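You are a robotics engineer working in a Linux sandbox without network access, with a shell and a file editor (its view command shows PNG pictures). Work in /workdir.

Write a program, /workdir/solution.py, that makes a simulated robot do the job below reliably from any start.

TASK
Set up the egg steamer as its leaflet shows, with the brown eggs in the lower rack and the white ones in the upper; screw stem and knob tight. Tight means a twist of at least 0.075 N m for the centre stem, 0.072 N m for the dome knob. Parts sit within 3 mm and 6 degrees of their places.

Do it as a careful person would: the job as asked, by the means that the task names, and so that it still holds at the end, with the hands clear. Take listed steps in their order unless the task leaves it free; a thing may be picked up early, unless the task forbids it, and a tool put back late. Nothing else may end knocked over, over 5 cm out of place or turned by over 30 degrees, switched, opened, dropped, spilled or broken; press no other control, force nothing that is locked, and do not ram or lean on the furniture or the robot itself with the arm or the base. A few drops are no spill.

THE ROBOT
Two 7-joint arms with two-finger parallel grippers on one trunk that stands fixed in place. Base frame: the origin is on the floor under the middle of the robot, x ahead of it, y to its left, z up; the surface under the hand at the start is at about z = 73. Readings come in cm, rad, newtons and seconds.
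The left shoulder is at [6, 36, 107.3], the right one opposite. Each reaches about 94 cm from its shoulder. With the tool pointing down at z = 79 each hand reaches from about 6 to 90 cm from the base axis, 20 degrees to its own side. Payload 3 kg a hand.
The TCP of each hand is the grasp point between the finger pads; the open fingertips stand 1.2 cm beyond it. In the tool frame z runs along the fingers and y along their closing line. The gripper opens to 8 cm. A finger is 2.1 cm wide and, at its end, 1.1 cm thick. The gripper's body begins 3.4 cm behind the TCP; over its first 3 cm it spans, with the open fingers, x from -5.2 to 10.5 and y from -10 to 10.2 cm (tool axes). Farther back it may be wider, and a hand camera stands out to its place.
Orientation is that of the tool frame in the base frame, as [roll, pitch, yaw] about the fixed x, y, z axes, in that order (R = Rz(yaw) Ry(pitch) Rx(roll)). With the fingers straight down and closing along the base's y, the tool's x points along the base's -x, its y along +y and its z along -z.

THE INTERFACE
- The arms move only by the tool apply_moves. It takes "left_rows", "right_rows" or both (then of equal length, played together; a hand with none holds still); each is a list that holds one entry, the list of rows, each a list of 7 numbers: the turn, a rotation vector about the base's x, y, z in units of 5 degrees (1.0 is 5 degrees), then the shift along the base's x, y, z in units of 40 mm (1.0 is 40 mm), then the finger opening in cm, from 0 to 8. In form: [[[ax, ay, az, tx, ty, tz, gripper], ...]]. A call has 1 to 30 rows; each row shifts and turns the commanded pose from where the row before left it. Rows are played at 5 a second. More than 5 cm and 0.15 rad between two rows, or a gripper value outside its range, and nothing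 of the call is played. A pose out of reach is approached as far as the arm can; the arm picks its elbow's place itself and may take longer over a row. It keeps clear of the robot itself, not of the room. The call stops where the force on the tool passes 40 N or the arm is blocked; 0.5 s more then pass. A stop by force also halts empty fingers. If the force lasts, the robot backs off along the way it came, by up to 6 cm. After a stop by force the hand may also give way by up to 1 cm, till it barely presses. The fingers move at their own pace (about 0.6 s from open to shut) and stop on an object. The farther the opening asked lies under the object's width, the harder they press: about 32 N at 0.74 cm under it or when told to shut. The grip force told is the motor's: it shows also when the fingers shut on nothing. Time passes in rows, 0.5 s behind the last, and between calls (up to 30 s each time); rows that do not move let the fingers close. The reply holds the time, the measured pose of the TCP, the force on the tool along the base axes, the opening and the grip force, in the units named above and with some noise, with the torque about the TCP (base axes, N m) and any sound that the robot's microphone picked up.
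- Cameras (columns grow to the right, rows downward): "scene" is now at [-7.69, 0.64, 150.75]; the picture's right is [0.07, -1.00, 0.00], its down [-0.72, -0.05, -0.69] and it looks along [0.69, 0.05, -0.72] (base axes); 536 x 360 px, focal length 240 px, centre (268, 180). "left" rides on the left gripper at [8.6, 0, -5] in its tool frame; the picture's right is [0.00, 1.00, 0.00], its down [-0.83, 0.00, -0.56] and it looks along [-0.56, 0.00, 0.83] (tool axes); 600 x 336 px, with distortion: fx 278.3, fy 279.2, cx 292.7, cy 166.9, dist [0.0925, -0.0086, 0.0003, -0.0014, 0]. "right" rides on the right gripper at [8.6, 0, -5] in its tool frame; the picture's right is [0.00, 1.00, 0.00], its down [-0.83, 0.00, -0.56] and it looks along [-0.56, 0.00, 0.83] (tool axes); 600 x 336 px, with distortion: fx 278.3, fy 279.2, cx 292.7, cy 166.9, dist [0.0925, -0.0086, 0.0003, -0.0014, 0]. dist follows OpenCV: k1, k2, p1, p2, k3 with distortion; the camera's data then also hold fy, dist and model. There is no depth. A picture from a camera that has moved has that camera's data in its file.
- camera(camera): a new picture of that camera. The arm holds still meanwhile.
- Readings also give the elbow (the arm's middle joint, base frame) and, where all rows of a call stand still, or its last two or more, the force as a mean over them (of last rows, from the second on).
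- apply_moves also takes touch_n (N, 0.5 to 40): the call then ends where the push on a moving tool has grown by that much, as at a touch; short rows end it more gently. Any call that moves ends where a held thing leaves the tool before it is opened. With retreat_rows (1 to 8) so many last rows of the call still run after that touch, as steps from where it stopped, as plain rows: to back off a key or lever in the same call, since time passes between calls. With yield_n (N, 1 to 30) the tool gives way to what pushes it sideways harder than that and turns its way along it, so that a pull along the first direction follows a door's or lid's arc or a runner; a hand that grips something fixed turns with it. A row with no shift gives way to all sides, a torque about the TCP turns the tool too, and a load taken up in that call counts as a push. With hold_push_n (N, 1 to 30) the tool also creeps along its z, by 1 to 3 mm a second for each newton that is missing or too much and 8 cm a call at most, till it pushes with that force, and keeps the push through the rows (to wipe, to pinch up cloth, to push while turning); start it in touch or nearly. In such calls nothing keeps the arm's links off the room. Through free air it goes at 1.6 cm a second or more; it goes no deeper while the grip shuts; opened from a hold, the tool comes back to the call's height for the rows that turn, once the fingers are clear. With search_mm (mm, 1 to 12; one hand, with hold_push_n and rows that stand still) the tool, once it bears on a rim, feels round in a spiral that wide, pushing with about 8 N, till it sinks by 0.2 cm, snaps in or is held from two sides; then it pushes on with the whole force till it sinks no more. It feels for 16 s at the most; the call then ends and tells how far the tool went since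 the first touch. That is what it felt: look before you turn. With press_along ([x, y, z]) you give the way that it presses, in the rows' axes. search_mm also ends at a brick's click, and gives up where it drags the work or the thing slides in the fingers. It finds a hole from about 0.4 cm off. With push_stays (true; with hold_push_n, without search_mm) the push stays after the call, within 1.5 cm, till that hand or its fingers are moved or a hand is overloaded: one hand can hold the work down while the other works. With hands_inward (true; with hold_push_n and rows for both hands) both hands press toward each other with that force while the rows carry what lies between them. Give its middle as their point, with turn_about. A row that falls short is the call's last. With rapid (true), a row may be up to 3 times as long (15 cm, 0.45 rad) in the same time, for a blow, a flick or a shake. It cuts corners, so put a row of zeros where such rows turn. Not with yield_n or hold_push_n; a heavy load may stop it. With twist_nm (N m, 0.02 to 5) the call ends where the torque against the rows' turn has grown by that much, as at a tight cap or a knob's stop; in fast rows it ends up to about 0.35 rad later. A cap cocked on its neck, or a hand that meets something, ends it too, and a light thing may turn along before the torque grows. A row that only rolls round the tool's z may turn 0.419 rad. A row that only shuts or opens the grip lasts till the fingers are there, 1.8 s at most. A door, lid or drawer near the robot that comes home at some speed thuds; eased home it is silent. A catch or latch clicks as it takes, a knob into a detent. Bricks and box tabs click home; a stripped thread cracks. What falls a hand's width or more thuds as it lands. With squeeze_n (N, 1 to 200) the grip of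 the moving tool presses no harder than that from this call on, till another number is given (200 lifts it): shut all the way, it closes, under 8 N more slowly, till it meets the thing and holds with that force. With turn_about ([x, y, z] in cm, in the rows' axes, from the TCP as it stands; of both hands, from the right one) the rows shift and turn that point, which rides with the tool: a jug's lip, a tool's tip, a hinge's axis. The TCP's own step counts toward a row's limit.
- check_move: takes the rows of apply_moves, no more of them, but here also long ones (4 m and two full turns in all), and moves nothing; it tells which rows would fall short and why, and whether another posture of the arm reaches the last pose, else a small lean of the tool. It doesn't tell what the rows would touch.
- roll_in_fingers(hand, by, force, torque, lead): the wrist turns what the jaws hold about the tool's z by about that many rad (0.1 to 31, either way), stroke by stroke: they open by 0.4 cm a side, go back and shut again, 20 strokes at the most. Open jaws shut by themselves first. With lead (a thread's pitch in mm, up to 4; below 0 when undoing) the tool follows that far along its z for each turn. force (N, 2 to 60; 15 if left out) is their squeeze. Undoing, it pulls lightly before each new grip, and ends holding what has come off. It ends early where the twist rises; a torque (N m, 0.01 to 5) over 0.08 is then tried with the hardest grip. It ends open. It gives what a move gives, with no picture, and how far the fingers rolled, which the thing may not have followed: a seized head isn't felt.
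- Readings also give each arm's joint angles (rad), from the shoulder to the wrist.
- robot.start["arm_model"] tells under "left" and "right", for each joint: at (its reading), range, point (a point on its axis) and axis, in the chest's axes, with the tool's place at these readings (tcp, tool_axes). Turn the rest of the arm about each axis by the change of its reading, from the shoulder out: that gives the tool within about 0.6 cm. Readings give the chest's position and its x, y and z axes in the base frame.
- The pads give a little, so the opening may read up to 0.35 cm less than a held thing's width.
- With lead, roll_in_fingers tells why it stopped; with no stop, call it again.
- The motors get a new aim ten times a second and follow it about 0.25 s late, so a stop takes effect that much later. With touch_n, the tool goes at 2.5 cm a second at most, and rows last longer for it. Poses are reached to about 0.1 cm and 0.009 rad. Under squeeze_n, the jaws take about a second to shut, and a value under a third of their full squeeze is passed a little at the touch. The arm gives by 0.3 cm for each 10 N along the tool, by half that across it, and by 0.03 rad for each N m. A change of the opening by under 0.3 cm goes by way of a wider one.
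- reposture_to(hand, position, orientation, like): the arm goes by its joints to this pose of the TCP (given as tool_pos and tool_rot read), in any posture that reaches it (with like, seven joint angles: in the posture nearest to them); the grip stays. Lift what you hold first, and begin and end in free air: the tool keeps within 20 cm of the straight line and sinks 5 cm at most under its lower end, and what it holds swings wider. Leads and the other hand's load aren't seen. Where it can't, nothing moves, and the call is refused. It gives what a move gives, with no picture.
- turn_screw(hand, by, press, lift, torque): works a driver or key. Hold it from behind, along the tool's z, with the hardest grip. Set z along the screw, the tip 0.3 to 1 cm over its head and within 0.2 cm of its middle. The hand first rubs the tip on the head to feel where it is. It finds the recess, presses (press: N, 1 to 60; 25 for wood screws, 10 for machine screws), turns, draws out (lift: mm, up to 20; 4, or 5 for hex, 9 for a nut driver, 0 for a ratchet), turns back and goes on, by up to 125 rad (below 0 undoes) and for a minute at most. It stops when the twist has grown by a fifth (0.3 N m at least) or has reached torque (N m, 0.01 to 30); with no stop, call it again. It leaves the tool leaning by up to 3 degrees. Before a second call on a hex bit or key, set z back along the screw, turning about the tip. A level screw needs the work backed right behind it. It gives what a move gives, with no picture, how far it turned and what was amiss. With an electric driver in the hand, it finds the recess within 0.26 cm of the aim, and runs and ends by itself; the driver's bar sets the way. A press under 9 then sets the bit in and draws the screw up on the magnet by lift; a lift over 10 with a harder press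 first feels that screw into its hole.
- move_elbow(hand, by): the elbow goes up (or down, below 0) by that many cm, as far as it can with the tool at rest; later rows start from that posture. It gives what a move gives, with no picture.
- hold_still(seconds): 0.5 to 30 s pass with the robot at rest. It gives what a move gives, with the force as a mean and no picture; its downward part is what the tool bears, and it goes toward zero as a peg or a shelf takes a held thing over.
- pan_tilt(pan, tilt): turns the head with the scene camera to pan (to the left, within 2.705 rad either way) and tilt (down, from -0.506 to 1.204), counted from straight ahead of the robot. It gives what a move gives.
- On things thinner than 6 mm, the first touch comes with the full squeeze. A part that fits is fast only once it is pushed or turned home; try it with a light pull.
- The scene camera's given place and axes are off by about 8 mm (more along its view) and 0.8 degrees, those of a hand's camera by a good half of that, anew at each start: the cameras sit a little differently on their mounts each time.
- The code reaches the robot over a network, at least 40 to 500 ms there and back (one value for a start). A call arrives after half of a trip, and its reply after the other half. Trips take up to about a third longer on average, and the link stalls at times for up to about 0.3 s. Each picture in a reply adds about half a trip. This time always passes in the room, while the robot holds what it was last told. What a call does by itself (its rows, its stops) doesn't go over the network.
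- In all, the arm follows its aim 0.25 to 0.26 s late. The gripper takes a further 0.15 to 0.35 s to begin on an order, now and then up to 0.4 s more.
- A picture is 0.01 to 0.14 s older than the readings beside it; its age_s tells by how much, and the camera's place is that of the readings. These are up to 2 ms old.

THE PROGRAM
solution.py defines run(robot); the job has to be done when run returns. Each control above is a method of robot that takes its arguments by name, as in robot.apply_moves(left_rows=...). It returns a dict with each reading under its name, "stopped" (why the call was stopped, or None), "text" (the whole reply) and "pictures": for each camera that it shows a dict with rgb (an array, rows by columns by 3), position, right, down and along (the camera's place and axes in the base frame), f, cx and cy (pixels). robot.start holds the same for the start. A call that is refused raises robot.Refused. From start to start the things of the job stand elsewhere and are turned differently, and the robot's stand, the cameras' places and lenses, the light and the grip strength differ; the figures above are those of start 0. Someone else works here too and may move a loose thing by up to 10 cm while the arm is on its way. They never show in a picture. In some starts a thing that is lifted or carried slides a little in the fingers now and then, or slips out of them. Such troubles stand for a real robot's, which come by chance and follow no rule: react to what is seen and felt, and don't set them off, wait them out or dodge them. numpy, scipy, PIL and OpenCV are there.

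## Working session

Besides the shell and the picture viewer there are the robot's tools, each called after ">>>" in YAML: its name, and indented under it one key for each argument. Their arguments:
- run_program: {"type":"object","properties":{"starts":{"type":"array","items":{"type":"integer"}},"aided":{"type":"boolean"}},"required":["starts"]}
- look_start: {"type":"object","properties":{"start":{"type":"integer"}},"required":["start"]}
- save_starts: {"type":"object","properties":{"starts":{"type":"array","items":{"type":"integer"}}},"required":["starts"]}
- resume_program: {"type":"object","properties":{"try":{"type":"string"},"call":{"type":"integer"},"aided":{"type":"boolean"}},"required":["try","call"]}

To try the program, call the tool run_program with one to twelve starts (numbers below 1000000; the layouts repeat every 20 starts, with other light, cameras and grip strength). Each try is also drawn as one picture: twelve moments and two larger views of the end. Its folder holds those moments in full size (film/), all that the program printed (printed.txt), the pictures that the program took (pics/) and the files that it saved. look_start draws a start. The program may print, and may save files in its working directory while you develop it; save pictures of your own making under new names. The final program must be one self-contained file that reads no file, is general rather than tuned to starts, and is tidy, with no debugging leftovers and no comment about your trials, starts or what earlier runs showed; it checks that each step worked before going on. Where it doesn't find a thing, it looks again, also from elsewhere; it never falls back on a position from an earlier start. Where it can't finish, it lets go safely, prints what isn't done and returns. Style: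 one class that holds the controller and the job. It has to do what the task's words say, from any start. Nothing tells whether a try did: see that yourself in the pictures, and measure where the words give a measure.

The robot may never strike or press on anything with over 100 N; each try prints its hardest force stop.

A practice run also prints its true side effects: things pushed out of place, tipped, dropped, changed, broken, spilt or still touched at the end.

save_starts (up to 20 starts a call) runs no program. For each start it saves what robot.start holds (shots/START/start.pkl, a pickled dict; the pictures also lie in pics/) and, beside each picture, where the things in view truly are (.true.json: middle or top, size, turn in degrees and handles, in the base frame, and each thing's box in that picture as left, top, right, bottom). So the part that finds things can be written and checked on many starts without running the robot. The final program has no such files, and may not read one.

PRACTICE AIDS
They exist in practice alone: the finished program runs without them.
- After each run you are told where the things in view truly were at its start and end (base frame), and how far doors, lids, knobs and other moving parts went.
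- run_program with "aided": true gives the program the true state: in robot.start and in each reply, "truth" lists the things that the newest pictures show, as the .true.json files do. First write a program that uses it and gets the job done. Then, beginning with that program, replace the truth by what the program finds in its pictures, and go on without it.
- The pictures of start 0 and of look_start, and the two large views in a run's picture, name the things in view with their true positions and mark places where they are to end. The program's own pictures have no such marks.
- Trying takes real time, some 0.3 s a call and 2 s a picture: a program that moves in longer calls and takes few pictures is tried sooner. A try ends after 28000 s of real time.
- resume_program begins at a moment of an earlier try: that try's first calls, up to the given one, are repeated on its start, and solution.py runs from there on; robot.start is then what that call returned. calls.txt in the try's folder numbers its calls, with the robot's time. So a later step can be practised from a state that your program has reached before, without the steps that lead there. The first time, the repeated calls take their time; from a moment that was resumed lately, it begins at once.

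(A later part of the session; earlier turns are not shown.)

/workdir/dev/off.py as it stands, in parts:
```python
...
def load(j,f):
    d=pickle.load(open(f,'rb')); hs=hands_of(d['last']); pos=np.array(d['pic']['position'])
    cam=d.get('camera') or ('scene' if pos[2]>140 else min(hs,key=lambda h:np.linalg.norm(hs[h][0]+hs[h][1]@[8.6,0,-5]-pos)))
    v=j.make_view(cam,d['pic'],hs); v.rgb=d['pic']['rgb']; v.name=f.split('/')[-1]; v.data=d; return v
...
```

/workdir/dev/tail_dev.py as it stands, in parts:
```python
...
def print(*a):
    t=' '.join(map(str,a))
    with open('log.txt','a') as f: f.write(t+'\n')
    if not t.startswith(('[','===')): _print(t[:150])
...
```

>>> run_program:
  starts: [40,41,42,43,44,45]
  aided: true

```text
start 40: the program ran to its end; ended at 906 s after 501 calls; force stops 0; side effects: none; picture: runs/042_start40/film.png
truly, at the start (base frame, cm): steamer base middle [69.0, 4.5, 77.0], turned -90.0 degrees; egg rack middle [72.4, -28.3, 77.4], turned -90.0 degrees; brown egg middle [53.5, -8.9, 77.4], turned -90.0 degrees; brown egg middle [60.5, -8.9, 77.4], turned -90.0 degrees; brown egg middle [67.5, -8.9, 77.4], turned -90.0 degrees; brown egg middle [74.5, -8.9, 77.4], turned -90.0 degrees; egg rack middle [55.6, -28.3, 77.4], turned -90.0 degrees; white egg middle [53.5, -15.7, 77.4], turned -90.0 degrees; white egg middle [60.5, -15.7, 77.4], turned -90.0 degrees; white egg middle [67.5, -15.7, 77.4], turned -90.0 degrees; white egg middle [74.5, -15.7, 77.4], turned -90.0 degrees; riser ring middle [72.6, 36.0, 77.7], turned -90.0 degrees; steamer dome middle [55.4, 36.0, 78.3], turned -90.0 degrees; centre stem middle [70.0, 19.5, 82.5], turned -90.0 degrees; dome knob middle [59.0, 19.5, 75.2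], turned -90.0 degrees; stem holder middle [70.0, 19.5, 75.6], turned -90.0 degrees
truly, at the end (base frame, cm): steamer base middle [69.0, 4.5, 77.0], turned -90.0 degrees; egg rack middle [69.0, 4.5, 88.8], turned -90.0 degrees; brown egg middle [71.9, 7.5, 80.9], turned -158.0 degrees; brown egg middle [65.9, 7.5, 80.9], turned -105.0 degrees; brown egg middle [72.0, 1.5, 80.9], turned -56.0 degrees; brown egg middle [66.0, 1.5, 80.9], turned -116.0 degrees; egg rack middle [69.0, 4.5, 82.4], turned -89.0 degrees; white egg middle [71.9, 7.6, 87.3], turned -159.0 degrees; white egg middle [65.9, 7.5, 87.3], turned -90.0 degrees; white egg middle [72.0, 1.6, 87.3], turned -21.0 degrees; white egg middle [66.0, 1.5, 87.3], turned -91.0 degrees; riser ring middle [69.0, 4.5, 82.7], turned -63.0 degrees; steamer dome middle [69.0, 4.4, 89.7], turned -90.0 degrees; dome knob middle [69.0, 4.5, 94.9], turned -130.0 degrees; mill top nut middle [75.0, -51.3, 73.8], turned -90.0 degrees; pepper mill head middle [79.5, -45.2, 74.7], turned -90.0 degrees
END 10

start 41: the program ran to its end; ended at 1091 s after 595 calls; force stops 0; side effects: none; picture: runs/042_start41/film.png
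truly, at the start (base frame, cm): steamer base middle [69.0, 4.5, 77.0], turned -90.0 degrees; egg rack middle [72.4, -28.3, 77.4], turned -90.0 degrees; brown egg middle [53.5, -8.9, 77.4], turned -90.0 degrees; brown egg middle [60.5, -8.9, 77.4], turned -90.0 degrees; brown egg middle [67.5, -8.9, 77.4], turned -90.0 degrees; brown egg middle [74.5, -8.9, 77.4], turned -90.0 degrees; egg rack middle [55.6, -28.3, 77.4], turned -90.0 degrees; white egg middle [53.5, -15.7, 77.4], turned -90.0 degrees; white egg middle [60.5, -15.7, 77.4], turned -90.0 degrees; white egg middle [67.5, -15.7, 77.4], turned -90.0 degrees; white egg middle [74.5, -15.7, 77.4], turned -90.0 degrees; riser ring middle [72.6, 36.0, 77.7], turned -90.0 degrees; steamer dome middle [55.4, 36.0, 78.3], turned -90.0 degrees; centre stem middle [70.0, 19.5, 82.5], turned -90.0 degrees; dome knob middle [59.0, 19.5, 75.2], turned -90.0 degrees; stem holder middle [70.0, 19.5, 75.6], turned -90.0 degrees
truly, at the end (base frame, cm): steamer base middle [69.0, 4.5, 77.0], turned -90.0 degrees; egg rack middle [69.0, 4.5, 88.8], turned -89.0 degrees; brown egg middle [72.0, 7.5, 80.9], turned -160.0 degrees; brown egg middle [66.0, 7.6, 80.9], turned -91.0 degrees; brown egg middle [71.9, 1.5, 80.9], turned -57.0 degrees; brown egg middle [65.9, 1.6, 80.9], turned -117.0 degrees; egg rack middle [69.0, 4.6, 82.4], turned -91.0 degrees; white egg middle [72.0, 7.6, 87.3], turned -146.0 degrees; white egg middle [66.0, 7.5, 87.3], turned -93.0 degrees; white egg middle [72.0, 1.6, 87.3], turned -20.0 degrees; white egg middle [66.0, 1.5, 87.3], turned -91.0 degrees; riser ring middle [68.9, 4.5, 82.7], turned -61.0 degrees; steamer dome middle [69.0, 4.5, 89.7], turned -89.0 degrees; dome knob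 middle [69.0, 4.5, 94.9], turned -120.0 degrees; mill top nut middle [75.0, -51.3, 73.8], turned -90.0 degrees; pepper mill head middle [79.5, -45.2, 74.7], turned -90.0 degrees
   ! 316 apply_moves ['stopped in row 5 (left hand): the held thing left the tool; the commanded pose is now the measured one']
Setback at "put the white eggs in": the white has left the fingers
   ! 438 apply_moves ['heard: thud', 'stopped in row 9 (left hand): the held thing left the tool; the commanded pose is now the measured one']
Setback at "put the dome on": the dome has left the fingers
   ! 523 apply_moves ['stopped in row 1 (left hand): the held thing left the tool; the commanded pose is now the measured one']
Setback at "screw the knob tight": stopped in row 1 (left hand): the held thing left the tool; the commanded pose is now the measured one
END 10

start 42: the program ran to its end; ended at 1150 s after 530 calls; force stops 0; side effects: none; picture: runs/042_start42/film.png
truly, at the start (base frame, cm): steamer base middle [69.0, 4.5, 77.0], turned -90.0 degrees; egg rack middle [72.4, -28.3, 77.4], turned -90.0 degrees; brown egg middle [53.5, -8.9, 77.4], turned -90.0 degrees; brown egg middle [60.5, -8.9, 77.4], turned -90.0 degrees; brown egg middle [67.5, -8.9, 77.4], turned -90.0 degrees; brown egg middle [74.5, -8.9, 77.4], turned -90.0 degrees; egg rack middle [55.6, -28.3, 77.4], turned -90.0 degrees; white egg middle [53.5, -15.7, 77.4], turned -90.0 degrees; white egg middle [60.5, -15.7, 77.4], turned -90.0 degrees; white egg middle [67.5, -15.7, 77.4], turned -90.0 degrees; white egg middle [74.5, -15.7, 77.4], turned -90.0 degrees; riser ring middle [72.6, 36.0, 77.7], turned -90.0 degrees; steamer dome middle [55.4, 36.0, 78.3], turned -90.0 degrees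; centre stem middle [70.0, 19.5, 82.5], turned -90.0 degrees; dome knob middle [59.0, 19.5, 75.2], turned -90.0 degrees; stem holder middle [70.0, 19.5, 75.6], turned -90.0 degrees
truly, at the end (base frame, cm): steamer base middle [69.0, 4.5, 77.0], turned -90.0 degrees; egg rack middle [69.0, 4.4, 88.8], turned -89.0 degrees; brown egg middle [72.1, 7.4, 80.9], turned -159.0 degrees; brown egg middle [66.1, 7.4, 80.9], turned -91.0 degrees; brown egg middle [72.0, 1.4, 80.9], turned -56.0 degrees; brown egg middle [66.0, 1.4, 80.9], turned -117.0 degrees; egg rack middle [69.1, 4.4, 82.4], turned -90.0 degrees; white egg middle [71.9, 7.4, 87.3], turned -153.0 degrees; white egg middle [65.9, 7.4, 87.3], turned -93.0 degrees; white egg middle [72.0, 1.5, 87.3], turned -14.0 degrees; white egg middle [66.0, 1.4, 87.3], turned -86.0 degrees; riser ring middle [69.1, 4.4, 82.7], turned -63.0 degrees; steamer dome middle [69.0, 4.4, 89.7], turned -90.0 degrees; dome knob middle [69.0, 4.5, 94.9], turned -118.0 degrees; mill top nut middle [75.0, -51.3, 73.8], turned -90.0 degrees; pepper mill head middle [79.5, -45.2, 74.7], turned -90.0 degrees
END 10

start 43: the program ran to its end; ended at 1141 s after 500 calls; force stops 0; side effects: none; picture: runs/042_start43/film.png
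truly, at the start (base frame, cm): steamer base middle [69.0, 4.5, 77.0], turned -90.0 degrees; egg rack middle [72.4, -28.3, 77.4], turned -90.0 degrees; brown egg middle [53.5, -8.9, 77.4], turned -90.0 degrees; brown egg middle [60.5, -8.9, 77.4], turned -90.0 degrees; brown egg middle [67.5, -8.9, 77.4], turned -90.0 degrees; brown egg middle [74.5, -8.9, 77.4], turned -90.0 degrees; egg rack middle [55.6, -28.3, 77.4], turned -90.0 degrees; white egg middle [53.5, -15.7, 77.4], turned -90.0 degrees; white egg middle [60.5, -15.7, 77.4], turned -90.0 degrees; white egg middle [67.5, -15.7, 77.4], turned -90.0 degrees; white egg middle [74.5, -15.7, 77.4], turned -90.0 degrees; riser ring middle [72.6, 36.0, 77.7], turned -90.0 degrees; steamer dome middle [55.4, 36.0, 78.3], turned -90.0 degrees; centre stem middle [70.0, 19.5, 82.5], turned -90.0 degrees; dome knob middle [59.0, 19.5, 75.2], turned -90.0 degrees; stem holder middle [70.0, 19.5, 75.6], turned -90.0 degrees
truly, at the end (base frame, cm): steamer base middle [69.1, 4.5, 77.0], turned -89.0 degrees; egg rack middle [69.0, 4.6, 88.8], turned -90.0 degrees; brown egg middle [72.0, 7.5, 80.9], turned -158.0 degrees; brown egg middle [66.0, 7.4, 80.9], turned -104.0 degrees; brown egg middle [72.1, 1.5, 80.9], turned -56.0 degrees; brown egg middle [66.1, 1.4, 80.9], turned -116.0 degrees; egg rack middle [69.1, 4.5, 82.4], turned -89.0 degrees; white egg middle [72.0, 7.5, 87.3], turned -159.0 degrees; white egg middle [66.0, 7.5, 87.3], turned -91.0 degrees; white egg middle [72.0, 1.6, 87.3], turned -20.0 degrees; white egg middle [66.0, 1.6, 87.3], turned -90.0 degrees; riser ring middle [69.1, 4.5, 82.7], turned -60.0 degrees; steamer dome middle [69.1, 4.5, 89.7], turned -90.0 degrees; dome knob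 middle [69.1, 4.5, 94.9], turned -17.0 degrees; mill top nut middle [75.0, -51.3, 73.8], turned -90.0 degrees; pepper mill head middle [79.5, -45.2, 74.7], turned -90.0 degrees
END 10

start 44: the program ran to its end; ended at 939 s after 518 calls; force stops 0; side effects: none; picture: runs/042_start44/film.png
truly, at the start (base frame, cm): steamer base middle [69.0, 4.5, 77.0], turned -90.0 degrees; egg rack middle [72.4, -28.3, 77.4], turned -90.0 degrees; brown egg middle [53.5, -8.9, 77.4], turned -90.0 degrees; brown egg middle [60.5, -8.9, 77.4], turned -90.0 degrees; brown egg middle [67.5, -8.9, 77.4], turned -90.0 degrees; brown egg middle [74.5, -8.9, 77.4], turned -90.0 degrees; egg rack middle [55.6, -28.3, 77.4], turned -90.0 degrees; white egg middle [53.5, -15.7, 77.4], turned -90.0 degrees; white egg middle [60.5, -15.7, 77.4], turned -90.0 degrees; white egg middle [67.5, -15.7, 77.4], turned -90.0 degrees; white egg middle [74.5, -15.7, 77.4], turned -90.0 degrees; riser ring middle [72.6, 36.0, 77.7], turned -90.0 degrees; steamer dome middle [55.4, 36.0, 78.3], turned -90.0 degrees; centre stem middle [70.0, 19.5, 82.5], turned -90.0 degrees; dome knob middle [59.0, 19.5, 75.2], turned -90.0 degrees; pulp egg holder middle [64.0, -12.3, 75.1], turned -90.0 degrees
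truly, at the end (base frame, cm): steamer base middle [69.0, 4.5, 77.0], turned -90.0 degrees; egg rack middle [69.0, 4.5, 88.8], turned -90.0 degrees; brown egg middle [72.1, 7.3, 80.9], turned -155.0 degrees; brown egg middle [66.1, 7.5, 80.9], turned -94.0 degrees; brown egg middle [71.9, 1.4, 80.9], turned -53.0 degrees; brown egg middle [65.9, 1.5, 80.9], turned -125.0 degrees; egg rack middle [69.0, 4.4, 82.4], turned -92.0 degrees; white egg middle [72.0, 7.5, 87.3], turned -154.0 degrees; white egg middle [66.1, 7.5, 87.3], turned -84.0 degrees; white egg middle [72.0, 1.5, 87.3], turned -17.0 degrees; white egg middle [66.0, 1.6, 87.3], turned -95.0 degrees; riser ring middle [69.1, 4.4, 82.7], turned -62.0 degrees; steamer dome middle [69.1, 4.5, 89.7], turned -91.0 degrees; dome knob middle [69.0, 4.5, 94.9], turned -121.0 degrees; mill top nut middle [75.0, -51.3, 73.8], turned -90.0 degrees; pepper mill head middle [79.5, -45.2, 74.7], turned -90.0 degrees
END 10

start 45: the program ran to its end; ended at 1002 s after 530 calls; force stops 0; side effects: none; picture: runs/042_start45/film.png
truly, at the start (base frame, cm): steamer base middle [69.0, 4.5, 77.0], turned -90.0 degrees; egg rack middle [72.4, -28.3, 77.4], turned -90.0 degrees; brown egg middle [53.5, -8.9, 77.4], turned -90.0 degrees; brown egg middle [60.5, -8.9, 77.4], turned -90.0 degrees; brown egg middle [67.5, -8.9, 77.4], turned -90.0 degrees; brown egg middle [74.5, -8.9, 77.4], turned -90.0 degrees; egg rack middle [55.6, -28.3, 77.4], turned -90.0 degrees; white egg middle [53.5, -15.7, 77.4], turned -90.0 degrees; white egg middle [60.5, -15.7, 77.4], turned -90.0 degrees; white egg middle [67.5, -15.7, 77.4], turned -90.0 degrees; white egg middle [74.5, -15.7, 77.4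], turned -90.0 degrees; riser ring middle [72.6, 36.0, 77.7], turned -90.0 degrees; steamer dome middle [55.4, 36.0, 78.3], turned -90.0 degrees; centre stem middle [70.0, 19.5, 82.5], turned -90.0 degrees; dome knob middle [59.0, 19.5, 75.2], turned -90.0 degrees; stem holder middle [70.0, 19.5, 75.6], turned -90.0 degrees
truly, at the end (base frame, cm): steamer base middle [69.4, 4.8, 77.0], turned -86.0 degrees; egg rack middle [69.4, 4.8, 88.8], turned -85.0 degrees; brown egg middle [72.1, 8.1, 80.9], turned -161.0 degrees; brown egg middle [66.1, 7.6, 80.9], turned -87.0 degrees; brown egg middle [72.6, 2.1, 80.9], turned -53.0 degrees; brown egg middle [66.6, 1.6, 80.9], turned -112.0 degrees; egg rack middle [69.4, 4.8, 82.4], turned -86.0 degrees; white egg middle [72.1, 8.0, 87.3], turned -159.0 degrees; white egg middle [66.2, 7.5, 87.3], turned -85.0 degrees; white egg middle [72.7, 2.1, 87.3], turned -19.0 degrees; white egg middle [66.7, 1.6, 87.3], turned -88.0 degrees; riser ring middle [69.5, 4.8, 82.7], turned -61.0 degrees; steamer dome middle [69.4, 4.8, 89.7], turned -90.0 degrees; dome knob middle [69.4, 4.8, 94.9], turned -124.0 degrees; mill top nut middle [75.0, -51.3, 73.8], turned -90.0 degrees; pepper mill head middle [79.5, -45.2, 74.7], turned -90.0 degrees
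Setback at "put the white eggs in": the white does not sit well
END 10
```

```bash
cd /workdir; for s in 43 40; do echo "## $s"; sed -n '/=== dome/,$p' runs/042_start$s/log.txt | cut -c1-200; done; echo '## 45'; grep -B8 -A3 'Setback' runs/042_start45/log.txt | cut -c1-220
```

```text
## 43
=== dome done at call 403 t 918.4 cpu 99 q [0.7, 0.6, -0.3, 1.5, 0.2, 1.1, -0.2] [0.5, -0.0, -0.1, 2.1, 0.4, 0.8, -1.1]
[405 v71 t927] there knob d [0.05, -0.01, -0.02] tilt 0.0 yaw 0 sh 0.67/67 err[0.0, -0.0, 0.1] T(tilt 0 yaw 0 foot 74.2)
[409 v71 t936] took 0.0 knob  p [59.02, 19.47, 75.83] yaw -30 F [1.2, 0.6, -0.2] Mz 0.0 w 3.11 20.8
[415 v73 t945] load knob d [-0.0, 0.01, 0.07] tilt 0.1 yaw 0 sh 0.98/63 err[0.0, -0.0, 0.2] T(tilt 0 yaw 0 foot 96.2) | base [69.14, 4.48, 74.36] 0.73
[419 v73 t955] lower 19.7 True h 20.55 p [69.15, 4.5, 96.38] yaw -30 F [-0.8, 0.1, 0.1] Mz -0.01 w 3.11 20.4
[420 v73 t958] press 0.0 0 h 20.29 p [69.14, 4.51, 96.12] yaw -30 F [-0.1, 0.0, 4.2] Mz 0.01 w 3.11 19.8
[423 v73 t964] press 0.0 0 h 20.29 p [69.09, 4.56, 96.12] yaw 87 F [-1.2, 0.4, 4.1] Mz 0.02 w 3.11 20.1
[425 v73 t971] first 0.0 0 h 20.17 p [69.02, 4.55, 96.0] yaw -216 F [-0.4, 0.8, 2.6] Mz -0.02 w 3.15 6.3
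[427 v73 t975] pull 20.174 0 h 20.17 p [69.02, 4.56, 96.0] yaw -216 F [-0.2, -0.2, -2.1] Mz -0.02 w 3.09 19.3
[435 v75 t992] stroke 245.587 False  p [69.03, 4.56, 96.16] yaw -221 F [-4.6, 2.7, 3.8] Mz 0.04 w 3.14 7.4
[442 v75 t1008] stroke 241.691 False  p [69.06, 4.53, 96.06] yaw -222 F [-3.2, 0.4, 0.2] Mz 0.0 w 3.01 4.2
[448 v75 t1023] stroke 240.889 False  p [69.05, 4.56, 95.96] yaw -223 F [-3.4, 2.9, 2.5] Mz 0.04 w 3.14 4.8
[455 v75 t1040] stroke 240.889 False  p [69.08, 4.55, 95.92] yaw -223 F [-3.4, -0.3, 1.9] Mz -0.02 w 3.17 4.8
[460 v75 t1055] stroke 240.488 False  p [69.06, 4.53, 95.78] yaw -223 F [0.3, 0.1, 1.0] Mz 0.03 w 3.04 4.5
[467 v75 t1071] stroke 240.602 False  p [69.04, 4.56, 95.82] yaw -224 F [-3.3, 1.3, 0.1] Mz 0.01 w 3.15 5.4
[473 v75 t1085] stroke 240.717 False  p [69.06, 4.52, 95.71] yaw -223 F [0.3, 0.4, 2.2] Mz -0.02 w 3.18 4.9
[480 v75 t1100] stroke 240.889 True  p [69.0, 4.53, 95.62] yaw -169 F [-0.3, 1.2, 0.8] Mz -0.07 w 3.02 6.6
[490 v75 t1116] twist -0.005 0  p [68.98, 4.52, 95.75] yaw 11 F [0.3, 0.3, 1.3] Mz 0.0 w 3.01 15.9
[491 v75 t1123] home 0.15 True  p [68.99, 4.54, 95.74] yaw -16 F [0.6, 0.3, 1.1] Mz 0.09 w 3.01 15.9
[498 v77 t1131] inspect knob True [-0.03, 0.03, -0.11] tilt 0.0 yaw 0 sh 0.99/93 err[0.0, -0.0, 0.1] T(tilt 0 yaw 73 foot 93.9) | base [69.16, 4.45, 74.37] err[0.1, -0.1, 0.2] T(tilt 0 yaw 1 foot 74.2
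=== knob done at call 498 t 1130.8 cpu 105 q [0.4, 0.5, 0.1, 1.5, -0.1, 1.2, -0.0] [0.5, -0.0, -0.1, 2.1, 0.4, 0.8, -1.1]
END 10
## 40
=== dome done at call 401 t 731.2 cpu 100 q [0.7, 0.6, -0.3, 1.5, 0.2, 1.1, -0.1] [1.5, -0.0, -1.1, 2.1, 0.4, 0.8, -1.0]
[403 v71 t738] there knob d [0.02, 0.03, -0.07] tilt 0.0 yaw 0 sh 0.58/72 err[-0.0, 0.0, 0.1] T(tilt 0 yaw 0 foot 74.2)
[406 v71 t743] took 0.0 knob  p [58.99, 19.57, 75.77] yaw -30 F [-0.7, 0.0, 0.1] Mz 0.0 w 3.12 18.0
[412 v73 t750] load knob d [0.06, 0.06, -0.08] tilt 0.0 yaw -0 sh 0.83/63 err[0.1, 0.0, -0.0] T(tilt 0 yaw -8 foot 96.4) | base [69.08, 4.59, 74.35] 0.71
[416 v73 t758] lower 19.7 True h 20.12 p [68.98, 4.54, 96.06] yaw -30 F [0.2, 0.7, -0.2] Mz 0.04 w 3.05 16.7
[417 v73 t761] press 0.0 0 h 20.12 p [68.98, 4.53, 96.06] yaw -30 F [-0.6, 0.9, 3.5] Mz 0.01 w 3.05 17.0
[420 v73 t766] press 0.0 0 h 20.15 p [69.0, 4.53, 96.09] yaw 86 F [-0.6, 1.8, 4.8] Mz 0.0 w 3.04 16.8
[422 v73 t772] first 0.0 0 h 20.07 p [68.99, 4.53, 96.01] yaw -215 F [0.6, 0.8, 3.4] Mz 0.01 w 3.07 6.9
[424 v73 t775] pull 20.073 0 h 20.07 p [68.99, 4.53, 96.01] yaw -215 F [-0.7, 0.5, -0.9] Mz 0.06 w 3.03 18.2
[432 v75 t787] stroke 246.103 False  p [69.02, 4.51, 96.11] yaw -221 F [-0.3, 0.5, 0.0] Mz 0.01 w 3.15 5.5
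[437 v75 t798] stroke 241.519 False  p [69.01, 4.5, 96.06] yaw -222 F [0.1, 1.1, 0.8] Mz 0.02 w 3.16 6.5
[444 v75 t810] stroke 240.774 False  p [68.99, 4.52, 95.98] yaw -223 F [0.6, 0.5, 2.8] Mz 0.01 w 3.02 6.8
[451 v75 t822] stroke 241.003 False  p [69.0, 4.52, 95.95] yaw -223 F [-0.5, 0.5, 3.0] Mz -0.02 w 3.14 5.1
[457 v75 t832] stroke 241.003 False  p [68.99, 4.53, 95.85] yaw -224 F [0.9, 0.1, -0.4] Mz 0.0 w 3.12 6.2
[464 v75 t844] stroke 240.488 False  p [69.0, 4.5, 95.82] yaw -224 F [2.4, 0.1, 2.7] Mz 0.0 w 3.04 6.3
[471 v75 t856] stroke 240.602 False  p [68.98, 4.54, 95.71] yaw -224 F [0.5, 0.7, -0.4] Mz -0.04 w 3.16 5.2
[476 v75 t866] stroke 240.316 False  p [68.97, 4.54, 95.67] yaw -224 F [0.9, -1.5, 0.8] Mz 0.0 w 3.18 6.2
[483 v75 t876] stroke 240.373 True  p [68.99, 4.54, 95.58] yaw -31 F [0.9, 1.0, -0.5] Mz -0.03 w 3.03 4.0
[491 v75 t884] twist -0.002 0  p [68.99, 4.55, 95.6] yaw 29 F [-0.2, 0.0, 0.4] Mz -0.02 w 3.07 17.5
[492 v75 t893] home 0.15 True  p [68.99, 4.55, 95.6] yaw 2 F [-0.4, -0.2, 1.3] Mz -0.13 w 3.07 18.1
[499 v77 t899] inspect knob True [-0.03, 0.03, -0.17] tilt 0.0 yaw -0 sh 1.00/99 err[0.0, 0.1, -0.0] T(tilt 0 yaw -40 foot 93.9) | base [69.05, 4.58, 74.35] err[0.1, 0.1, 0.2] T(tilt 0 yaw 0 foot 74.2
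=== knob done at call 499 t 898.8 cpu 108 q [0.4, 0.5, 0.1, 1.5, -0.1, 1.2, -0.0] [1.5, -0.1, -1.1, 2.1, 0.4, 0.8, -1.0]
END 10
## 45
[355 v58 t663] press 0.0 0 h 10.22 p [72.71, 1.85, 88.04] yaw 115 F [-1.3, 0.1, 4.2] Mz -0.03 w 4.09 8.3
[361 v59 t673] there white d [-0.07, -0.09, -0.04] tilt 0.0 yaw -0 sh 0.83/93 err[0.1, 0.0, 0.1] T(tilt 0 yaw 0 foot 74.6)
[365 v59 t680] took 0.0 white  p [74.42, -15.81, 78.17] yaw 45 F [0.1, -0.5, 0.0] Mz 0.01 w 4.06 8.2
[369 v60 t688] load white d [-0.02, -0.1, -0.05] tilt 0.3 yaw 4 sh 0.92/66 err[0.1, -0.0, 0.0] T(tilt 0 yaw 4 foot 86.2) | base [69.48, 4.82, 74.25] 0.64
[373 v60 t695] lower 9.796 True h 10.28 p [66.65, 1.49, 88.09] yaw 49 F [-0.6, 0.4, 1.0] Mz -0.02 w 4.06 8.3
[374 v60 t698] press 0.0 0 h 10.24 p [66.66, 1.47, 88.05] yaw 49 F [0.7, -0.1, 3.1] Mz -0.02 w 4.06 8.6
[384 v63 t711] inspect white True [-0.18, 0.04, 0.04] tilt 1.9 yaw -70 sh 0.80/122 err[0.1, -0.1, 0.1] T(tilt 2 yaw -69 foot 84.5) | base [69.43, 4.77, 74.27] err[0.0, -0.0, 0.1] T(tilt 0 yaw 4 foot 74.2)
[384 v63 t711] inspect white False [-0.04, -0.15, 0.12] tilt 5.2 yaw 3 sh 0.82/196 err[0.1, -0.1, 0.1] T(tilt 2 yaw 5 foot 84.5) | base [69.43, 4.77, 74.28] err[0.0, -0.0, 0.1] T(tilt 0 yaw 4 foot 74.2)
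Setback at "put the white eggs in": the white does not sit well
=== setback384 done at call 384 t 710.9 cpu 83 q [0.4, -0.0, -0.6, 2.3, -0.0, 0.9, -0.2] [1.1, 0.8, -0.7, 1.1, 0.4, 1.4, 1.4]
[392 v66 t734] inspect white True [-0.07, -0.06, 0.12] tilt 0.6 yaw 3 sh 0.89/180 err[-0.0, 0.0, 0.2] T(tilt 2 yaw 5 foot 84.5) | base [69.34, 4.8, 74.33] err[-0.1, 0.0, 0.2] T(tilt 0 yaw 4 foot 74.2)
[392 v66 t734] there dome d [0.05, -0.09, -0.02] tilt 0.0 yaw -0 sh 1.00/30 err[-0.1, -0.1, 0.1] T(tilt 0 yaw 0 foot 74.2)
```

```bash
cd /workdir; sed -n '1,/=== stem/p' runs/042_start43/log.txt | cut -c1-200; grep -h 'inspect stem\|inspect knob\|inspect dome\|inspect riser' runs/042_start4*/log.txt | cut -c1-200
```

```text
=== survey done at call 18 t 21.7 cpu 25 q [0.5, 0.0, -0.0, 2.4, -0.1, 0.7, 1.0] [-0.1, -0.1, 0.3, 2.5, 0.1, 0.7, -0.3]
[20 v13 t50] there stem d [-0.02, 0.01, 0.04] tilt 0.0 yaw 0 sh 0.88/104 err[-0.0, -0.0, 0.1] T(tilt 0 yaw 0 foot 74.5)
[25 v13 t60] took 0.0 stem  p [69.95, 19.5, 87.81] yaw -30 F [0.2, -0.1, 1.1] Mz 0.01 w 1.28 24.6
[30 v15 t68] load stem d [0.05, -0.01, -0.0] tilt 0.2 yaw -0 sh 0.95/174 err[0.0, -0.0, 0.1] T(tilt 0 yaw 0 foot 86.2) | base [69.06, 4.47, 74.3] 0.88
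[33 v17 t72] load stem d [-0.06, -0.01, 0.0] tilt 0.1 yaw -0 sh 0.95/168 err[-0.0, -0.1, 0.1] T(tilt 0 yaw 0 foot 81.0) | base [69.06, 4.47, 74.31] 0.86
[37 v17 t81] lower 5.1 False h 5.03 p [68.98, 4.52, 92.55] yaw -30 F [-1.7, 1.7, -1.5] Mz 0.01 w 1.28 24.9
[38 v17 t83] lower 4.45 True h 5.03 p [68.97, 4.53, 92.55] yaw -30 F [-0.1, 1.6, -0.6] Mz 0.0 w 1.28 25.4
[39 v17 t86] press 0.0 0 h 5.03 p [68.98, 4.53, 92.55] yaw -30 F [-0.2, 0.8, 3.1] Mz 0.03 w 1.28 24.8
[42 v17 t92] press 0.0 0 h 5.00 p [69.05, 4.6, 92.52] yaw 79 F [-0.4, -0.6, 3.7] Mz -0.02 w 1.26 23.9
[44 v17 t98] first 0.0 0 h 4.87 p [69.03, 4.58, 92.39] yaw -218 F [-0.6, -0.3, 4.7] Mz 0.0 w 1.3 14.2
[46 v17 t103] pull 4.869 0 h 4.87 p [69.01, 4.59, 92.39] yaw -218 F [0.6, -0.2, -0.7] Mz 0.02 w 1.27 24.1
[54 v19 t118] stroke 245.014 False  p [69.03, 4.57, 92.42] yaw -223 F [0.0, 1.0, 5.4] Mz -0.03 w 1.3 11.2
[59 v19 t131] stroke 240.602 False  p [69.05, 4.53, 92.37] yaw -224 F [-2.2, 2.0, 6.1] Mz -0.01 w 1.27 11.6
[66 v19 t146] stroke 240.602 False  p [69.06, 4.55, 92.25] yaw -223 F [1.6, -1.7, 4.4] Mz 0.0 w 1.3 11.7
[73 v19 t161] stroke 240.717 False  p [69.04, 4.51, 92.18] yaw -224 F [2.1, -0.1, 4.3] Mz 0.0 w 1.3 11.2
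[80 v19 t176] stroke 240.087 True  p [69.03, 4.57, 92.22] yaw -151 F [0.4, 1.1, -1.0] Mz -0.01 w 1.32 12.2
[90 v19 t192] twist 0.0 0  p [68.99, 4.55, 92.27] yaw 29 F [0.6, -1.3, -0.3] Mz 0.01 w 1.26 28.4
[91 v19 t200] home 0.2 False  p [69.03, 4.54, 92.2] yaw 2 F [-0.8, 0.5, 5.1] Mz 0.09 w 1.26 26.3
[101 v19 t215] twist 0.008 0  p [68.99, 4.53, 92.24] yaw 30 F [-0.2, -1.5, 1.1] Mz 0.02 w 1.26 22.7
[102 v19 t222] home 0.2 False  p [69.02, 4.54, 92.12] yaw 2 F [-1.6, 1.6, 5.3] Mz 0.09 w 1.25 22.7
[114 v19 t241] twist -0.008 0  p [68.94, 4.5, 92.21] yaw 30 F [-0.1, 0.3, 0.4] Mz 0.02 w 1.3 24.7
[115 v19 t246] home 0.095 True  p [68.96, 4.54, 92.15] yaw 14 F [0.3, 0.6, -0.3] Mz -0.06 w 1.28 23.5
[122 v21 t255] inspect stem True [-0.05, 0.03, 0.05] tilt 0.2 yaw -0 sh 0.90/209 err[0.0, -0.1, 0.1] T(tilt 0 yaw 1 foot 78.8) | base [69.09, 4.49, 74.31] err[0.1, -0.1, 0.2] T(tilt 0 yaw 1 foot 74.2)
=== stem done at call 122 t 254.6 cpu 27 q [0.4, 0.6, 0.1, 1.5, -0.1, 1.1, -0.0] [0.0, 0.1, 0.3, 2.2, 0.5, 0.6, -1.2]
[117 v21 t195] inspect stem True [0.02, 0.02, -0.16] tilt 0.2 yaw 0 sh 0.82/206 err[0.1, 0.1, -0.1] T(tilt 0 yaw 0 foot 78.8) | base [69.05, 4.57, 74.27] err[0.0, 0.1, 0.1] T(tilt 0 yaw 0 foot 74.2)
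[261 v47 t460] inspect riser True [-0.01, 0.0, -0.06] tilt 0.2 yaw 29 sh 0.72/362 err[0.1, 0.1, 0.1] T(tilt 0 yaw 27 foot 79.2) | base [69.06, 4.59, 74.27] err[0.1, 0.1, 0.1] T(tilt 0 yaw 0 foot 74.2)
[401 v70 t731] inspect dome True [-0.01, -0.08, -0.1] tilt 0.1 yaw 0 sh 1.00/80 err[-0.0, 0.1, 0.1] T(tilt 0 yaw 0 foot 85.6) | base [69.1, 4.59, 74.35] err[0.1, 0.1, 0.2] T(tilt 0 yaw 0 foot 74.2)
[499 v77 t899] inspect knob True [-0.03, 0.03, -0.17] tilt 0.0 yaw -0 sh 1.00/99 err[0.0, 0.1, -0.0] T(tilt 0 yaw -40 foot 93.9) | base [69.05, 4.58, 74.35] err[0.1, 0.1, 0.2] T(tilt 0 yaw 0 foot 74.2
[125 v21 t204] inspect stem True [-0.0, -0.0, -0.11] tilt 0.2 yaw 0 sh 0.78/210 err[-0.0, 0.0, -0.1] T(tilt 0 yaw 0 foot 78.8) | base [68.96, 4.51, 74.27] err[-0.0, 0.0, 0.1] T(tilt 0 yaw 0 foot 74.2)
[279 v52 t487] inspect riser True [-0.11, 0.07, -0.05] tilt 0.2 yaw 29 sh 0.74/362 err[-0.0, 0.0, 0.1] T(tilt 0 yaw 29 foot 79.2) | base [69.01, 4.55, 74.3] err[0.0, 0.0, 0.1] T(tilt 0 yaw 0 foot 74.2
[472 v87 t864] inspect dome True [-0.02, -0.07, -0.11] tilt 0.0 yaw 1 sh 0.97/76 err[-0.0, -0.0, 0.1] T(tilt 0 yaw 1 foot 85.6) | base [68.97, 4.56, 74.35] err[-0.0, 0.1, 0.2] T(tilt 0 yaw 0 foot 74.2
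[533 v95 t974] inspect knob True [-0.03, -0.02, 0.0] tilt 0.0 yaw -0 sh 0.99/105 err[-0.1, 0.0, 0.1] T(tilt 0 yaw 165 foot 94.2) | base [68.96, 4.55, 74.37] err[-0.0, 0.0, 0.2] T(tilt 0 yaw 0 foot 74.
[593 v98 t1084] inspect knob True [-0.0, -0.03, -0.18] tilt 0.0 yaw -0 sh 1.00/97 err[-0.1, 0.0, -0.0] T(tilt 0 yaw -30 foot 93.9) | base [68.95, 4.53, 74.37] err[-0.1, 0.0, 0.2] T(tilt 0 yaw 0 foot 7
[126 v21 t246] inspect stem True [-0.09, 0.06, -0.04] tilt 0.3 yaw -0 sh 0.83/211 err[-0.0, 0.0, -0.1] T(tilt 0 yaw 0 foot 78.8) | base [69.04, 4.48, 74.23] err[0.0, -0.0, 0.1] T(tilt 0 yaw 0 foot 74.
[280 v47 t586] inspect riser True [0.04, 0.01, -0.02] tilt 0.0 yaw 29 sh 0.70/389 err[-0.0, 0.0, 0.1] T(tilt 0 yaw 27 foot 79.2) | base [69.04, 4.53, 74.23] err[0.0, 0.0, 0.1] T(tilt 0 yaw 0 foot 74.2
[422 v71 t917] inspect dome True [-0.08, 0.0, -0.04] tilt 0.0 yaw -0 sh 1.00/76 err[-0.1, -0.0, 0.1] T(tilt 0 yaw 0 foot 85.6) | base [69.02, 4.48, 74.29] err[0.0, -0.0, 0.1] T(tilt 0 yaw 0 foot 74.2)
[528 v78 t1141] inspect knob True [0.03, 0.08, -0.13] tilt 0.0 yaw 0 sh 0.99/96 err[0.0, -0.0, -0.0] T(tilt 0 yaw -28 foot 93.9) | base [69.01, 4.38, 74.3] err[0.0, -0.1, 0.1] T(tilt 0 yaw 0 foot 74.2
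[122 v21 t255] inspect stem True [-0.05, 0.03, 0.05] tilt 0.2 yaw -0 sh 0.90/209 err[0.0, -0.1, 0.1] T(tilt 0 yaw 1 foot 78.8) | base [69.09, 4.49, 74.31] err[0.1, -0.1, 0.2] T(tilt 0 yaw 1 foot 74.2)
[267 v47 t590] inspect riser True [0.01, 0.05, 0.02] tilt 0.1 yaw 29 sh 0.70/379 err[0.0, -0.0, 0.2] T(tilt 0 yaw 30 foot 79.2) | base [69.12, 4.51, 74.34] err[0.1, -0.1, 0.2] T(tilt 0 yaw 1 foot 74.2
[403 v70 t918] inspect dome True [0.01, -0.03, -0.06] tilt 0.0 yaw 0 sh 1.00/74 err[0.1, -0.1, 0.1] T(tilt 0 yaw 1 foot 85.6) | base [69.15, 4.48, 74.35] err[0.2, -0.0, 0.2] T(tilt 0 yaw 1 foot 74.2)
[498 v77 t1131] inspect knob True [-0.03, 0.03, -0.11] tilt 0.0 yaw 0 sh 0.99/93 err[0.0, -0.0, 0.1] T(tilt 0 yaw 73 foot 93.9) | base [69.16, 4.45, 74.37] err[0.1, -0.1, 0.2] T(tilt 0 yaw 1 foot 74.2
[125 v21 t204] inspect stem True [-0.05, 0.05, 0.03] tilt 0.3 yaw -0 sh 0.83/210 err[0.0, 0.0, 0.0] T(tilt 0 yaw 0 foot 78.8) | base [69.06, 4.5, 74.23] err[0.1, -0.0, 0.1] T(tilt 0 yaw 0 foot 74.2)
[272 v47 t474] inspect riser True [0.03, -0.06, -0.02] tilt 0.0 yaw 29 sh 0.69/373 err[-0.1, 0.1, 0.1] T(tilt 0 yaw 28 foot 79.2) | base [68.96, 4.52, 74.25] err[-0.0, 0.0, 0.1] T(tilt 0 yaw 0 foot 74
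[412 v70 t752] inspect dome True [0.06, -0.03, -0.13] tilt 0.1 yaw -0 sh 0.97/75 err[-0.0, 0.0, 0.0] T(tilt 0 yaw -1 foot 85.6) | base [69.03, 4.55, 74.32] err[0.0, 0.1, 0.2] T(tilt 0 yaw 0 foot 74.2)
[516 v77 t931] inspect knob True [0.06, 0.0, -0.17] tilt 0.0 yaw -0 sh 0.98/96 err[0.1, 0.0, -0.1] T(tilt 0 yaw -31 foot 93.9) | base [69.02, 4.51, 74.31] err[0.0, 0.0, 0.2] T(tilt 0 yaw 0 foot 74.2)
[126 v21 t208] inspect stem True [0.04, -0.0, -0.06] tilt 0.2 yaw -0 sh 0.81/208 err[-0.0, -0.0, -0.1] T(tilt 0 yaw 4 foot 78.8) | base [69.35, 4.76, 74.26] err[-0.0, -0.0, 0.1] T(tilt 0 yaw 4 foot 74
[271 v47 t484] inspect riser True [0.06, 0.09, -0.01] tilt 0.3 yaw 30 sh 0.76/358 err[0.1, 0.1, 0.1] T(tilt 0 yaw 30 foot 79.2) | base [69.48, 4.79, 74.27] err[0.1, -0.0, 0.1] T(tilt 0 yaw 4 foot 74.2
[427 v76 t812] inspect dome True [0.06, 0.04, -0.09] tilt 0.1 yaw -0 sh 0.91/77 err[0.0, 0.0, 0.1] T(tilt 0 yaw 0 foot 85.6) | base [69.35, 4.78, 74.33] err[-0.0, -0.0, 0.2] T(tilt 0 yaw 4 foot 74.2)
[528 v83 t994] inspect knob True [0.09, 0.03, -0.19] tilt 0.0 yaw 0 sh 0.98/97 err[0.0, -0.0, -0.1] T(tilt 0 yaw -34 foot 93.9) | base [69.35, 4.75, 74.34] err[-0.1, -0.0, 0.2] T(tilt 0 yaw 4 foot 74.
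```

```bash
cd /workdir; for s in 40 41 42 44 45; do echo "## $s";  sed -n '1,/=== stem/p' runs/042_start$s/log.txt | grep 'took\|first\|stroke\|twist\|home\|press' | awk '{$1="";$2="";$3=""; print}' | sed 's/p \[[^]]*, \([0-9.]*\)\]/z \1/' | cut -c1-100; done; python - <<'E'
import pickle,glob
for s in (40,43):
  for n in (19,21):
    d=pickle.load(open(f'/workdir/runs/042_start{s}/v{n:03d}.pkl','rb'))
    print([t for t in d['truth'] if 'stem' in t['name'] and 'holder' not in t['name']])
E
```

```text
## 40
   took 0.0 stem z 87.75 yaw -30 F [-1.8, 0.6, -0.6] Mz 0.02 w 1.3 22.6
   press 0.0 0 h 5.12 z 92.47 yaw -30 F [-2.0, 0.5, 5.1] Mz 0.03 w 1.3 22.4
   press 0.0 0 h 5.08 z 92.43 yaw 78 F [-0.2, 0.0, 5.1] Mz -0.01 w 1.27 23.4
   first 0.0 0 h 4.98 z 92.33 yaw -219 F [0.6, 1.5, 5.1] Mz 0.0 w 1.3 14.2
   stroke 244.613 False z 92.45 yaw -223 F [0.9, 0.1, 5.7] Mz 0.02 w 1.28 13.4
   stroke 240.373 False z 92.37 yaw -223 F [3.2, -0.2, 5.7] Mz 0.01 w 1.3 13.4
   stroke 240.889 False z 92.22 yaw -223 F [4.4, -2.1, 3.9] Mz 0.0 w 1.27 13.4
   stroke 240.717 False z 92.18 yaw -224 F [-1.7, 0.5, 6.2] Mz 0.0 w 1.28 13.3
   stroke 240.087 True z 92.15 yaw -150 F [0.2, 0.6, -0.5] Mz 0.04 w 1.32 13.3
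   twist -0.008 0 z 92.23 yaw 30 F [1.4, -2.3, 0.5] Mz 0.03 w 1.26 23.0
   home 0.2 False z 92.17 yaw 3 F [0.7, -1.2, 6.5] Mz 0.12 w 1.29 23.3
   twist 0.008 0 z 92.15 yaw 30 F [0.0, 0.0, 0.7] Mz -0.04 w 1.28 23.0
   home 0.2 False z 92.05 yaw 3 F [0.8, 1.1, 6.1] Mz 0.09 w 1.29 23.3
   twist -0.012 0 z 92.2 yaw 30 F [0.8, -0.5, -0.1] Mz -0.04 w 1.31 23.3
   home 0.095 True z 92.13 yaw 14 F [-0.4, 0.2, 0.5] Mz -0.01 w 1.26 23.1
## 41
   took 0.0 stem z 87.8 yaw -30 F [0.8, -1.0, 0.7] Mz 0.0 w 1.29 24.8
   press 0.0 0 h 5.13 z 92.51 yaw -30 F [-0.7, 0.8, 3.5] Mz -0.02 w 1.29 24.5
   press 0.0 0 h 5.13 z 92.51 yaw -30 F [1.2, 1.0, 3.5] Mz -0.04 w 1.29 24.6
   press 0.0 0 h 5.09 z 92.47 yaw 77 F [-0.1, -0.1, 3.9] Mz 0.01 w 1.27 23.9
   first 0.0 0 h 5.01 z 92.39 yaw -219 F [2.0, 0.9, 5.4] Mz 0.0 w 1.29 13.9
   stroke 244.899 False z 92.42 yaw -223 F [0.5, 1.1, 4.1] Mz 0.0 w 1.32 10.1
   stroke 240.373 False z 92.3 yaw -223 F [-1.9, 1.6, 5.0] Mz 0.02 w 1.29 12.2
   stroke 240.717 False z 92.18 yaw -224 F [0.5, -2.1, 5.9] Mz -0.03 w 1.33 12.3
   stroke 240.316 False z 92.24 yaw -224 F [-0.1, 1.2, 4.4] Mz -0.02 w 1.27 12.0
   stroke 239.915 True z 92.15 yaw -150 F [0.9, -1.2, 0.4] Mz 0.05 w 1.33 12.3
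   twist 0.012 0 z 92.18 yaw 30 F [1.1, -2.0, -0.2] Mz 0.03 w 1.25 23.7
   home 0.2 False z 92.1 yaw 2 F [0.9, -0.6, 6.9] Mz 0.1 w 1.27 24.4
   twist 0.002 0 z 92.15 yaw 30 F [1.8, -0.9, -0.4] Mz 0.02 w 1.27 24.8
   home 0.2 False z 92.07 yaw 2 F [-1.6, -0.6, 7.1] Mz 0.08 w 1.27 25.1
   twist 0.005 0 z 92.17 yaw 30 F [2.0, -2.7, -0.6] Mz 0.03 w 1.3 25.2
   home 0.095 True z 92.16 yaw 29 F [-0.4, 0.0, 0.2] Mz -0.09 w 1.3 25.2
## 42
   took 0.0 stem z 87.61 yaw -30 F [0.8, -0.9, -0.1] Mz -0.03 w 1.3 24.9
   press 0.0 0 h 5.19 z 92.34 yaw -30 F [1.1, -1.4, 2.8] Mz 0.0 w 1.3 25.4
   press 0.0 0 h 5.19 z 92.34 yaw -30 F [-0.2, -0.2, 3.3] Mz 0.01 w 1.3 25.0
   press 0.0 0 h 5.09 z 92.24 yaw 80 F [-0.6, 0.5, 4.0] Mz -0.06 w 1.29 21.6
   first 0.0 0 h 4.94 z 92.09 yaw -216 F [-0.1, 0.1, 5.1] Mz 0.01 w 1.31 12.9
   stroke 246.217 False z 92.36 yaw -222 F [1.2, 1.1, 6.4] Mz 0.0 w 1.33 11.5
   stroke 241.576 False z 92.35 yaw -223 F [1.0, 0.3, 6.9] Mz 0.03 w 1.3 11.9
   stroke 240.717 False z 92.24 yaw -223 F [-0.7, 0.3, 5.1] Mz 0.02 w 1.29 11.7
   stroke 240.488 False z 92.2 yaw -223 F [0.5, 0.9, 4.2] Mz -0.02 w 1.28 11.7
   stroke 240.373 True z 92.08 yaw -152 F [0.1, 0.8, 0.6] Mz 0.05 w 1.33 11.5
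   twist 0.002 0 z 92.16 yaw 28 F [-0.6, -0.3, 0.9] Mz -0.01 w 1.27 27.0
   home 0.2 False z 92.1 yaw 1 F [-2.0, 1.3, 5.1] Mz 0.11 w 1.29 27.4
   twist -0.01 0 z 92.18 yaw 28 F [-0.1, -0.5, 1.1] Mz -0.05 w 1.27 28.0
   home 0.2 False z 92.07 yaw 0 F [0.3, 0.1, 6.4] Mz 0.09 w 1.28 29.1
   twist -0.015 0 z 92.11 yaw 29 F [-1.6, 2.5, -0.4] Mz -0.01 w 1.28 27.9
   home 0.095 True z 92.07 yaw 13 F [-0.3, 0.2, -0.2] Mz -0.04 w 1.28 27.7
## 44
   took 0.0 stem z 87.8 yaw -30 F [0.1, 0.4, 0.3] Mz -0.01 w 1.29 21.3
   press 0.0 0 h 5.23 z 92.57 yaw -30 F [-1.0, 0.7, 2.7] Mz 0.01 w 1.29 21.0
   press 0.0 0 h 5.23 z 92.57 yaw -30 F [0.7, 0.1, 3.8] Mz -0.03 w 1.29 21.2
   press 0.0 0 h 5.14 z 92.48 yaw 77 F [-0.2, 1.1, 3.4] Mz -0.02 w 1.27 21.0
   first 0.0 0 h 5.01 z 92.36 yaw -220 F [-1.7, 1.0, 4.3] Mz 0.01 w 1.26 13.7
   stroke 244.212 False z 92.36 yaw -223 F [1.6, 1.0, 3.6] Mz 0.02 w 1.3 13.0
   stroke 240.889 False z 92.28 yaw -223 F [-3.1, 2.2, 4.8] Mz -0.02 w 1.31 13.6
   stroke 240.488 False z 92.26 yaw -223 F [-3.1, 1.2, 6.6] Mz 0.0 w 1.28 13.0
   stroke 240.316 False z 92.1 yaw -223 F [-0.9, 0.7, 3.6] Mz -0.02 w 1.31 12.6
   stroke 240.488 True z 92.05 yaw -155 F [-0.2, 0.2, 0.3] Mz 0.08 w 1.28 12.7
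   twist 0.038 0 z 92.14 yaw 25 F [-0.3, 0.0, 0.3] Mz 0.02 w 1.25 32.9
   home 0.2 False z 92.1 yaw -2 F [-1.4, 0.8, 7.6] Mz 0.03 w 1.23 33.2
   twist -0.022 0 z 92.16 yaw 25 F [0.0, -0.8, 0.2] Mz -0.04 w 1.27 32.9
   home 0.2 False z 92.07 yaw -2 F [-0.9, -1.4, 7.6] Mz 0.07 w 1.28 33.8
   twist -0.02 0 z 92.17 yaw 25 F [-1.5, 0.8, -0.9] Mz -0.06 w 1.24 33.2
   home 0.095 True z 92.13 yaw 13 F [-0.3, 1.4, 0.0] Mz -0.03 w 1.23 33.0
## 45
   took 0.0 stem z 87.8 yaw -30 F [-0.3, 0.0, -0.6] Mz -0.01 w 1.29 26.5
   press 0.0 0 h 5.09 z 92.52 yaw -30 F [-0.6, 0.6, 3.9] Mz 0.02 w 1.29 26.7
   press 0.0 0 h 5.09 z 92.52 yaw -30 F [0.5, 0.5, 4.7] Mz -0.03 w 1.29 26.8
   press 0.0 0 h 5.06 z 92.49 yaw 79 F [0.8, 0.7, 3.1] Mz -0.01 w 1.28 27.1
   first 0.0 0 h 5.02 z 92.45 yaw -218 F [3.8, 1.6, 4.3] Mz 0.0 w 1.29 14.3
   stroke 245.129 False z 92.46 yaw -223 F [3.6, -1.9, 5.0] Mz -0.03 w 1.27 10.7
   stroke 240.201 False z 92.37 yaw -223 F [3.3, -2.0, 4.6] Mz -0.01 w 1.29 12.5
   stroke 241.118 False z 92.22 yaw -223 F [3.7, -2.6, 5.1] Mz 0.01 w 1.29 11.3
   stroke 240.201 False z 92.25 yaw -223 F [0.1, 0.5, 6.0] Mz 0.0 w 1.3 12.5
   stroke 240.717 True z 92.08 yaw -147 F [-0.9, -1.3, 0.5] Mz 0.05 w 1.29 11.2
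   twist 0.002 0 z 92.16 yaw 33 F [2.3, -1.3, -0.1] Mz 0.0 w 1.24 27.0
   home 0.2 False z 92.08 yaw 6 F [-0.2, 0.8, 4.6] Mz 0.13 w 1.31 26.9
   twist -0.008 0 z 92.14 yaw 33 F [-0.3, 0.3, 0.8] Mz 0.0 w 1.27 27.0
   home 0.2 False z 92.05 yaw 6 F [-0.1, -0.6, 5.9] Mz 0.13 w 1.27 26.8
   twist 0.002 0 z 92.18 yaw 33 F [2.1, -1.4, 0.8] Mz -0.02 w 1.26 27.1
   home 0.095 True z 92.17 yaw 33 F [-0.4, -0.2, 0.9] Mz -0.08 w 1.26 27.0
[{'name': 'centre stem', 'centre': [69.0, 4.5, 87.2], 'size': [1.4, 1.4, 16.1], 'yaw': -23.0, 'tilt': 0, 'foot_top_z': [79.1, 95.2]}]
[{'name': 'centre stem', 'centre': [69.0, 4.5, 86.9], 'size': [1.4, 1.4, 16.1], 'yaw': -90.0, 'tilt': 0, 'foot_top_z': [78.8, 94.9]}]
[{'name': 'centre stem', 'centre': [69.0, 4.6, 87.2], 'size': [1.4, 1.4, 16.1], 'yaw': -22.0, 'tilt': 0, 'foot_top_z': [79.1, 95.2]}]
[{'name': 'centre stem', 'centre': [69.0, 4.6, 86.9], 'size': [1.4, 1.4, 16.1], 'yaw': -89.0, 'tilt': 0, 'foot_top_z': [78.8, 94.9]}]
```

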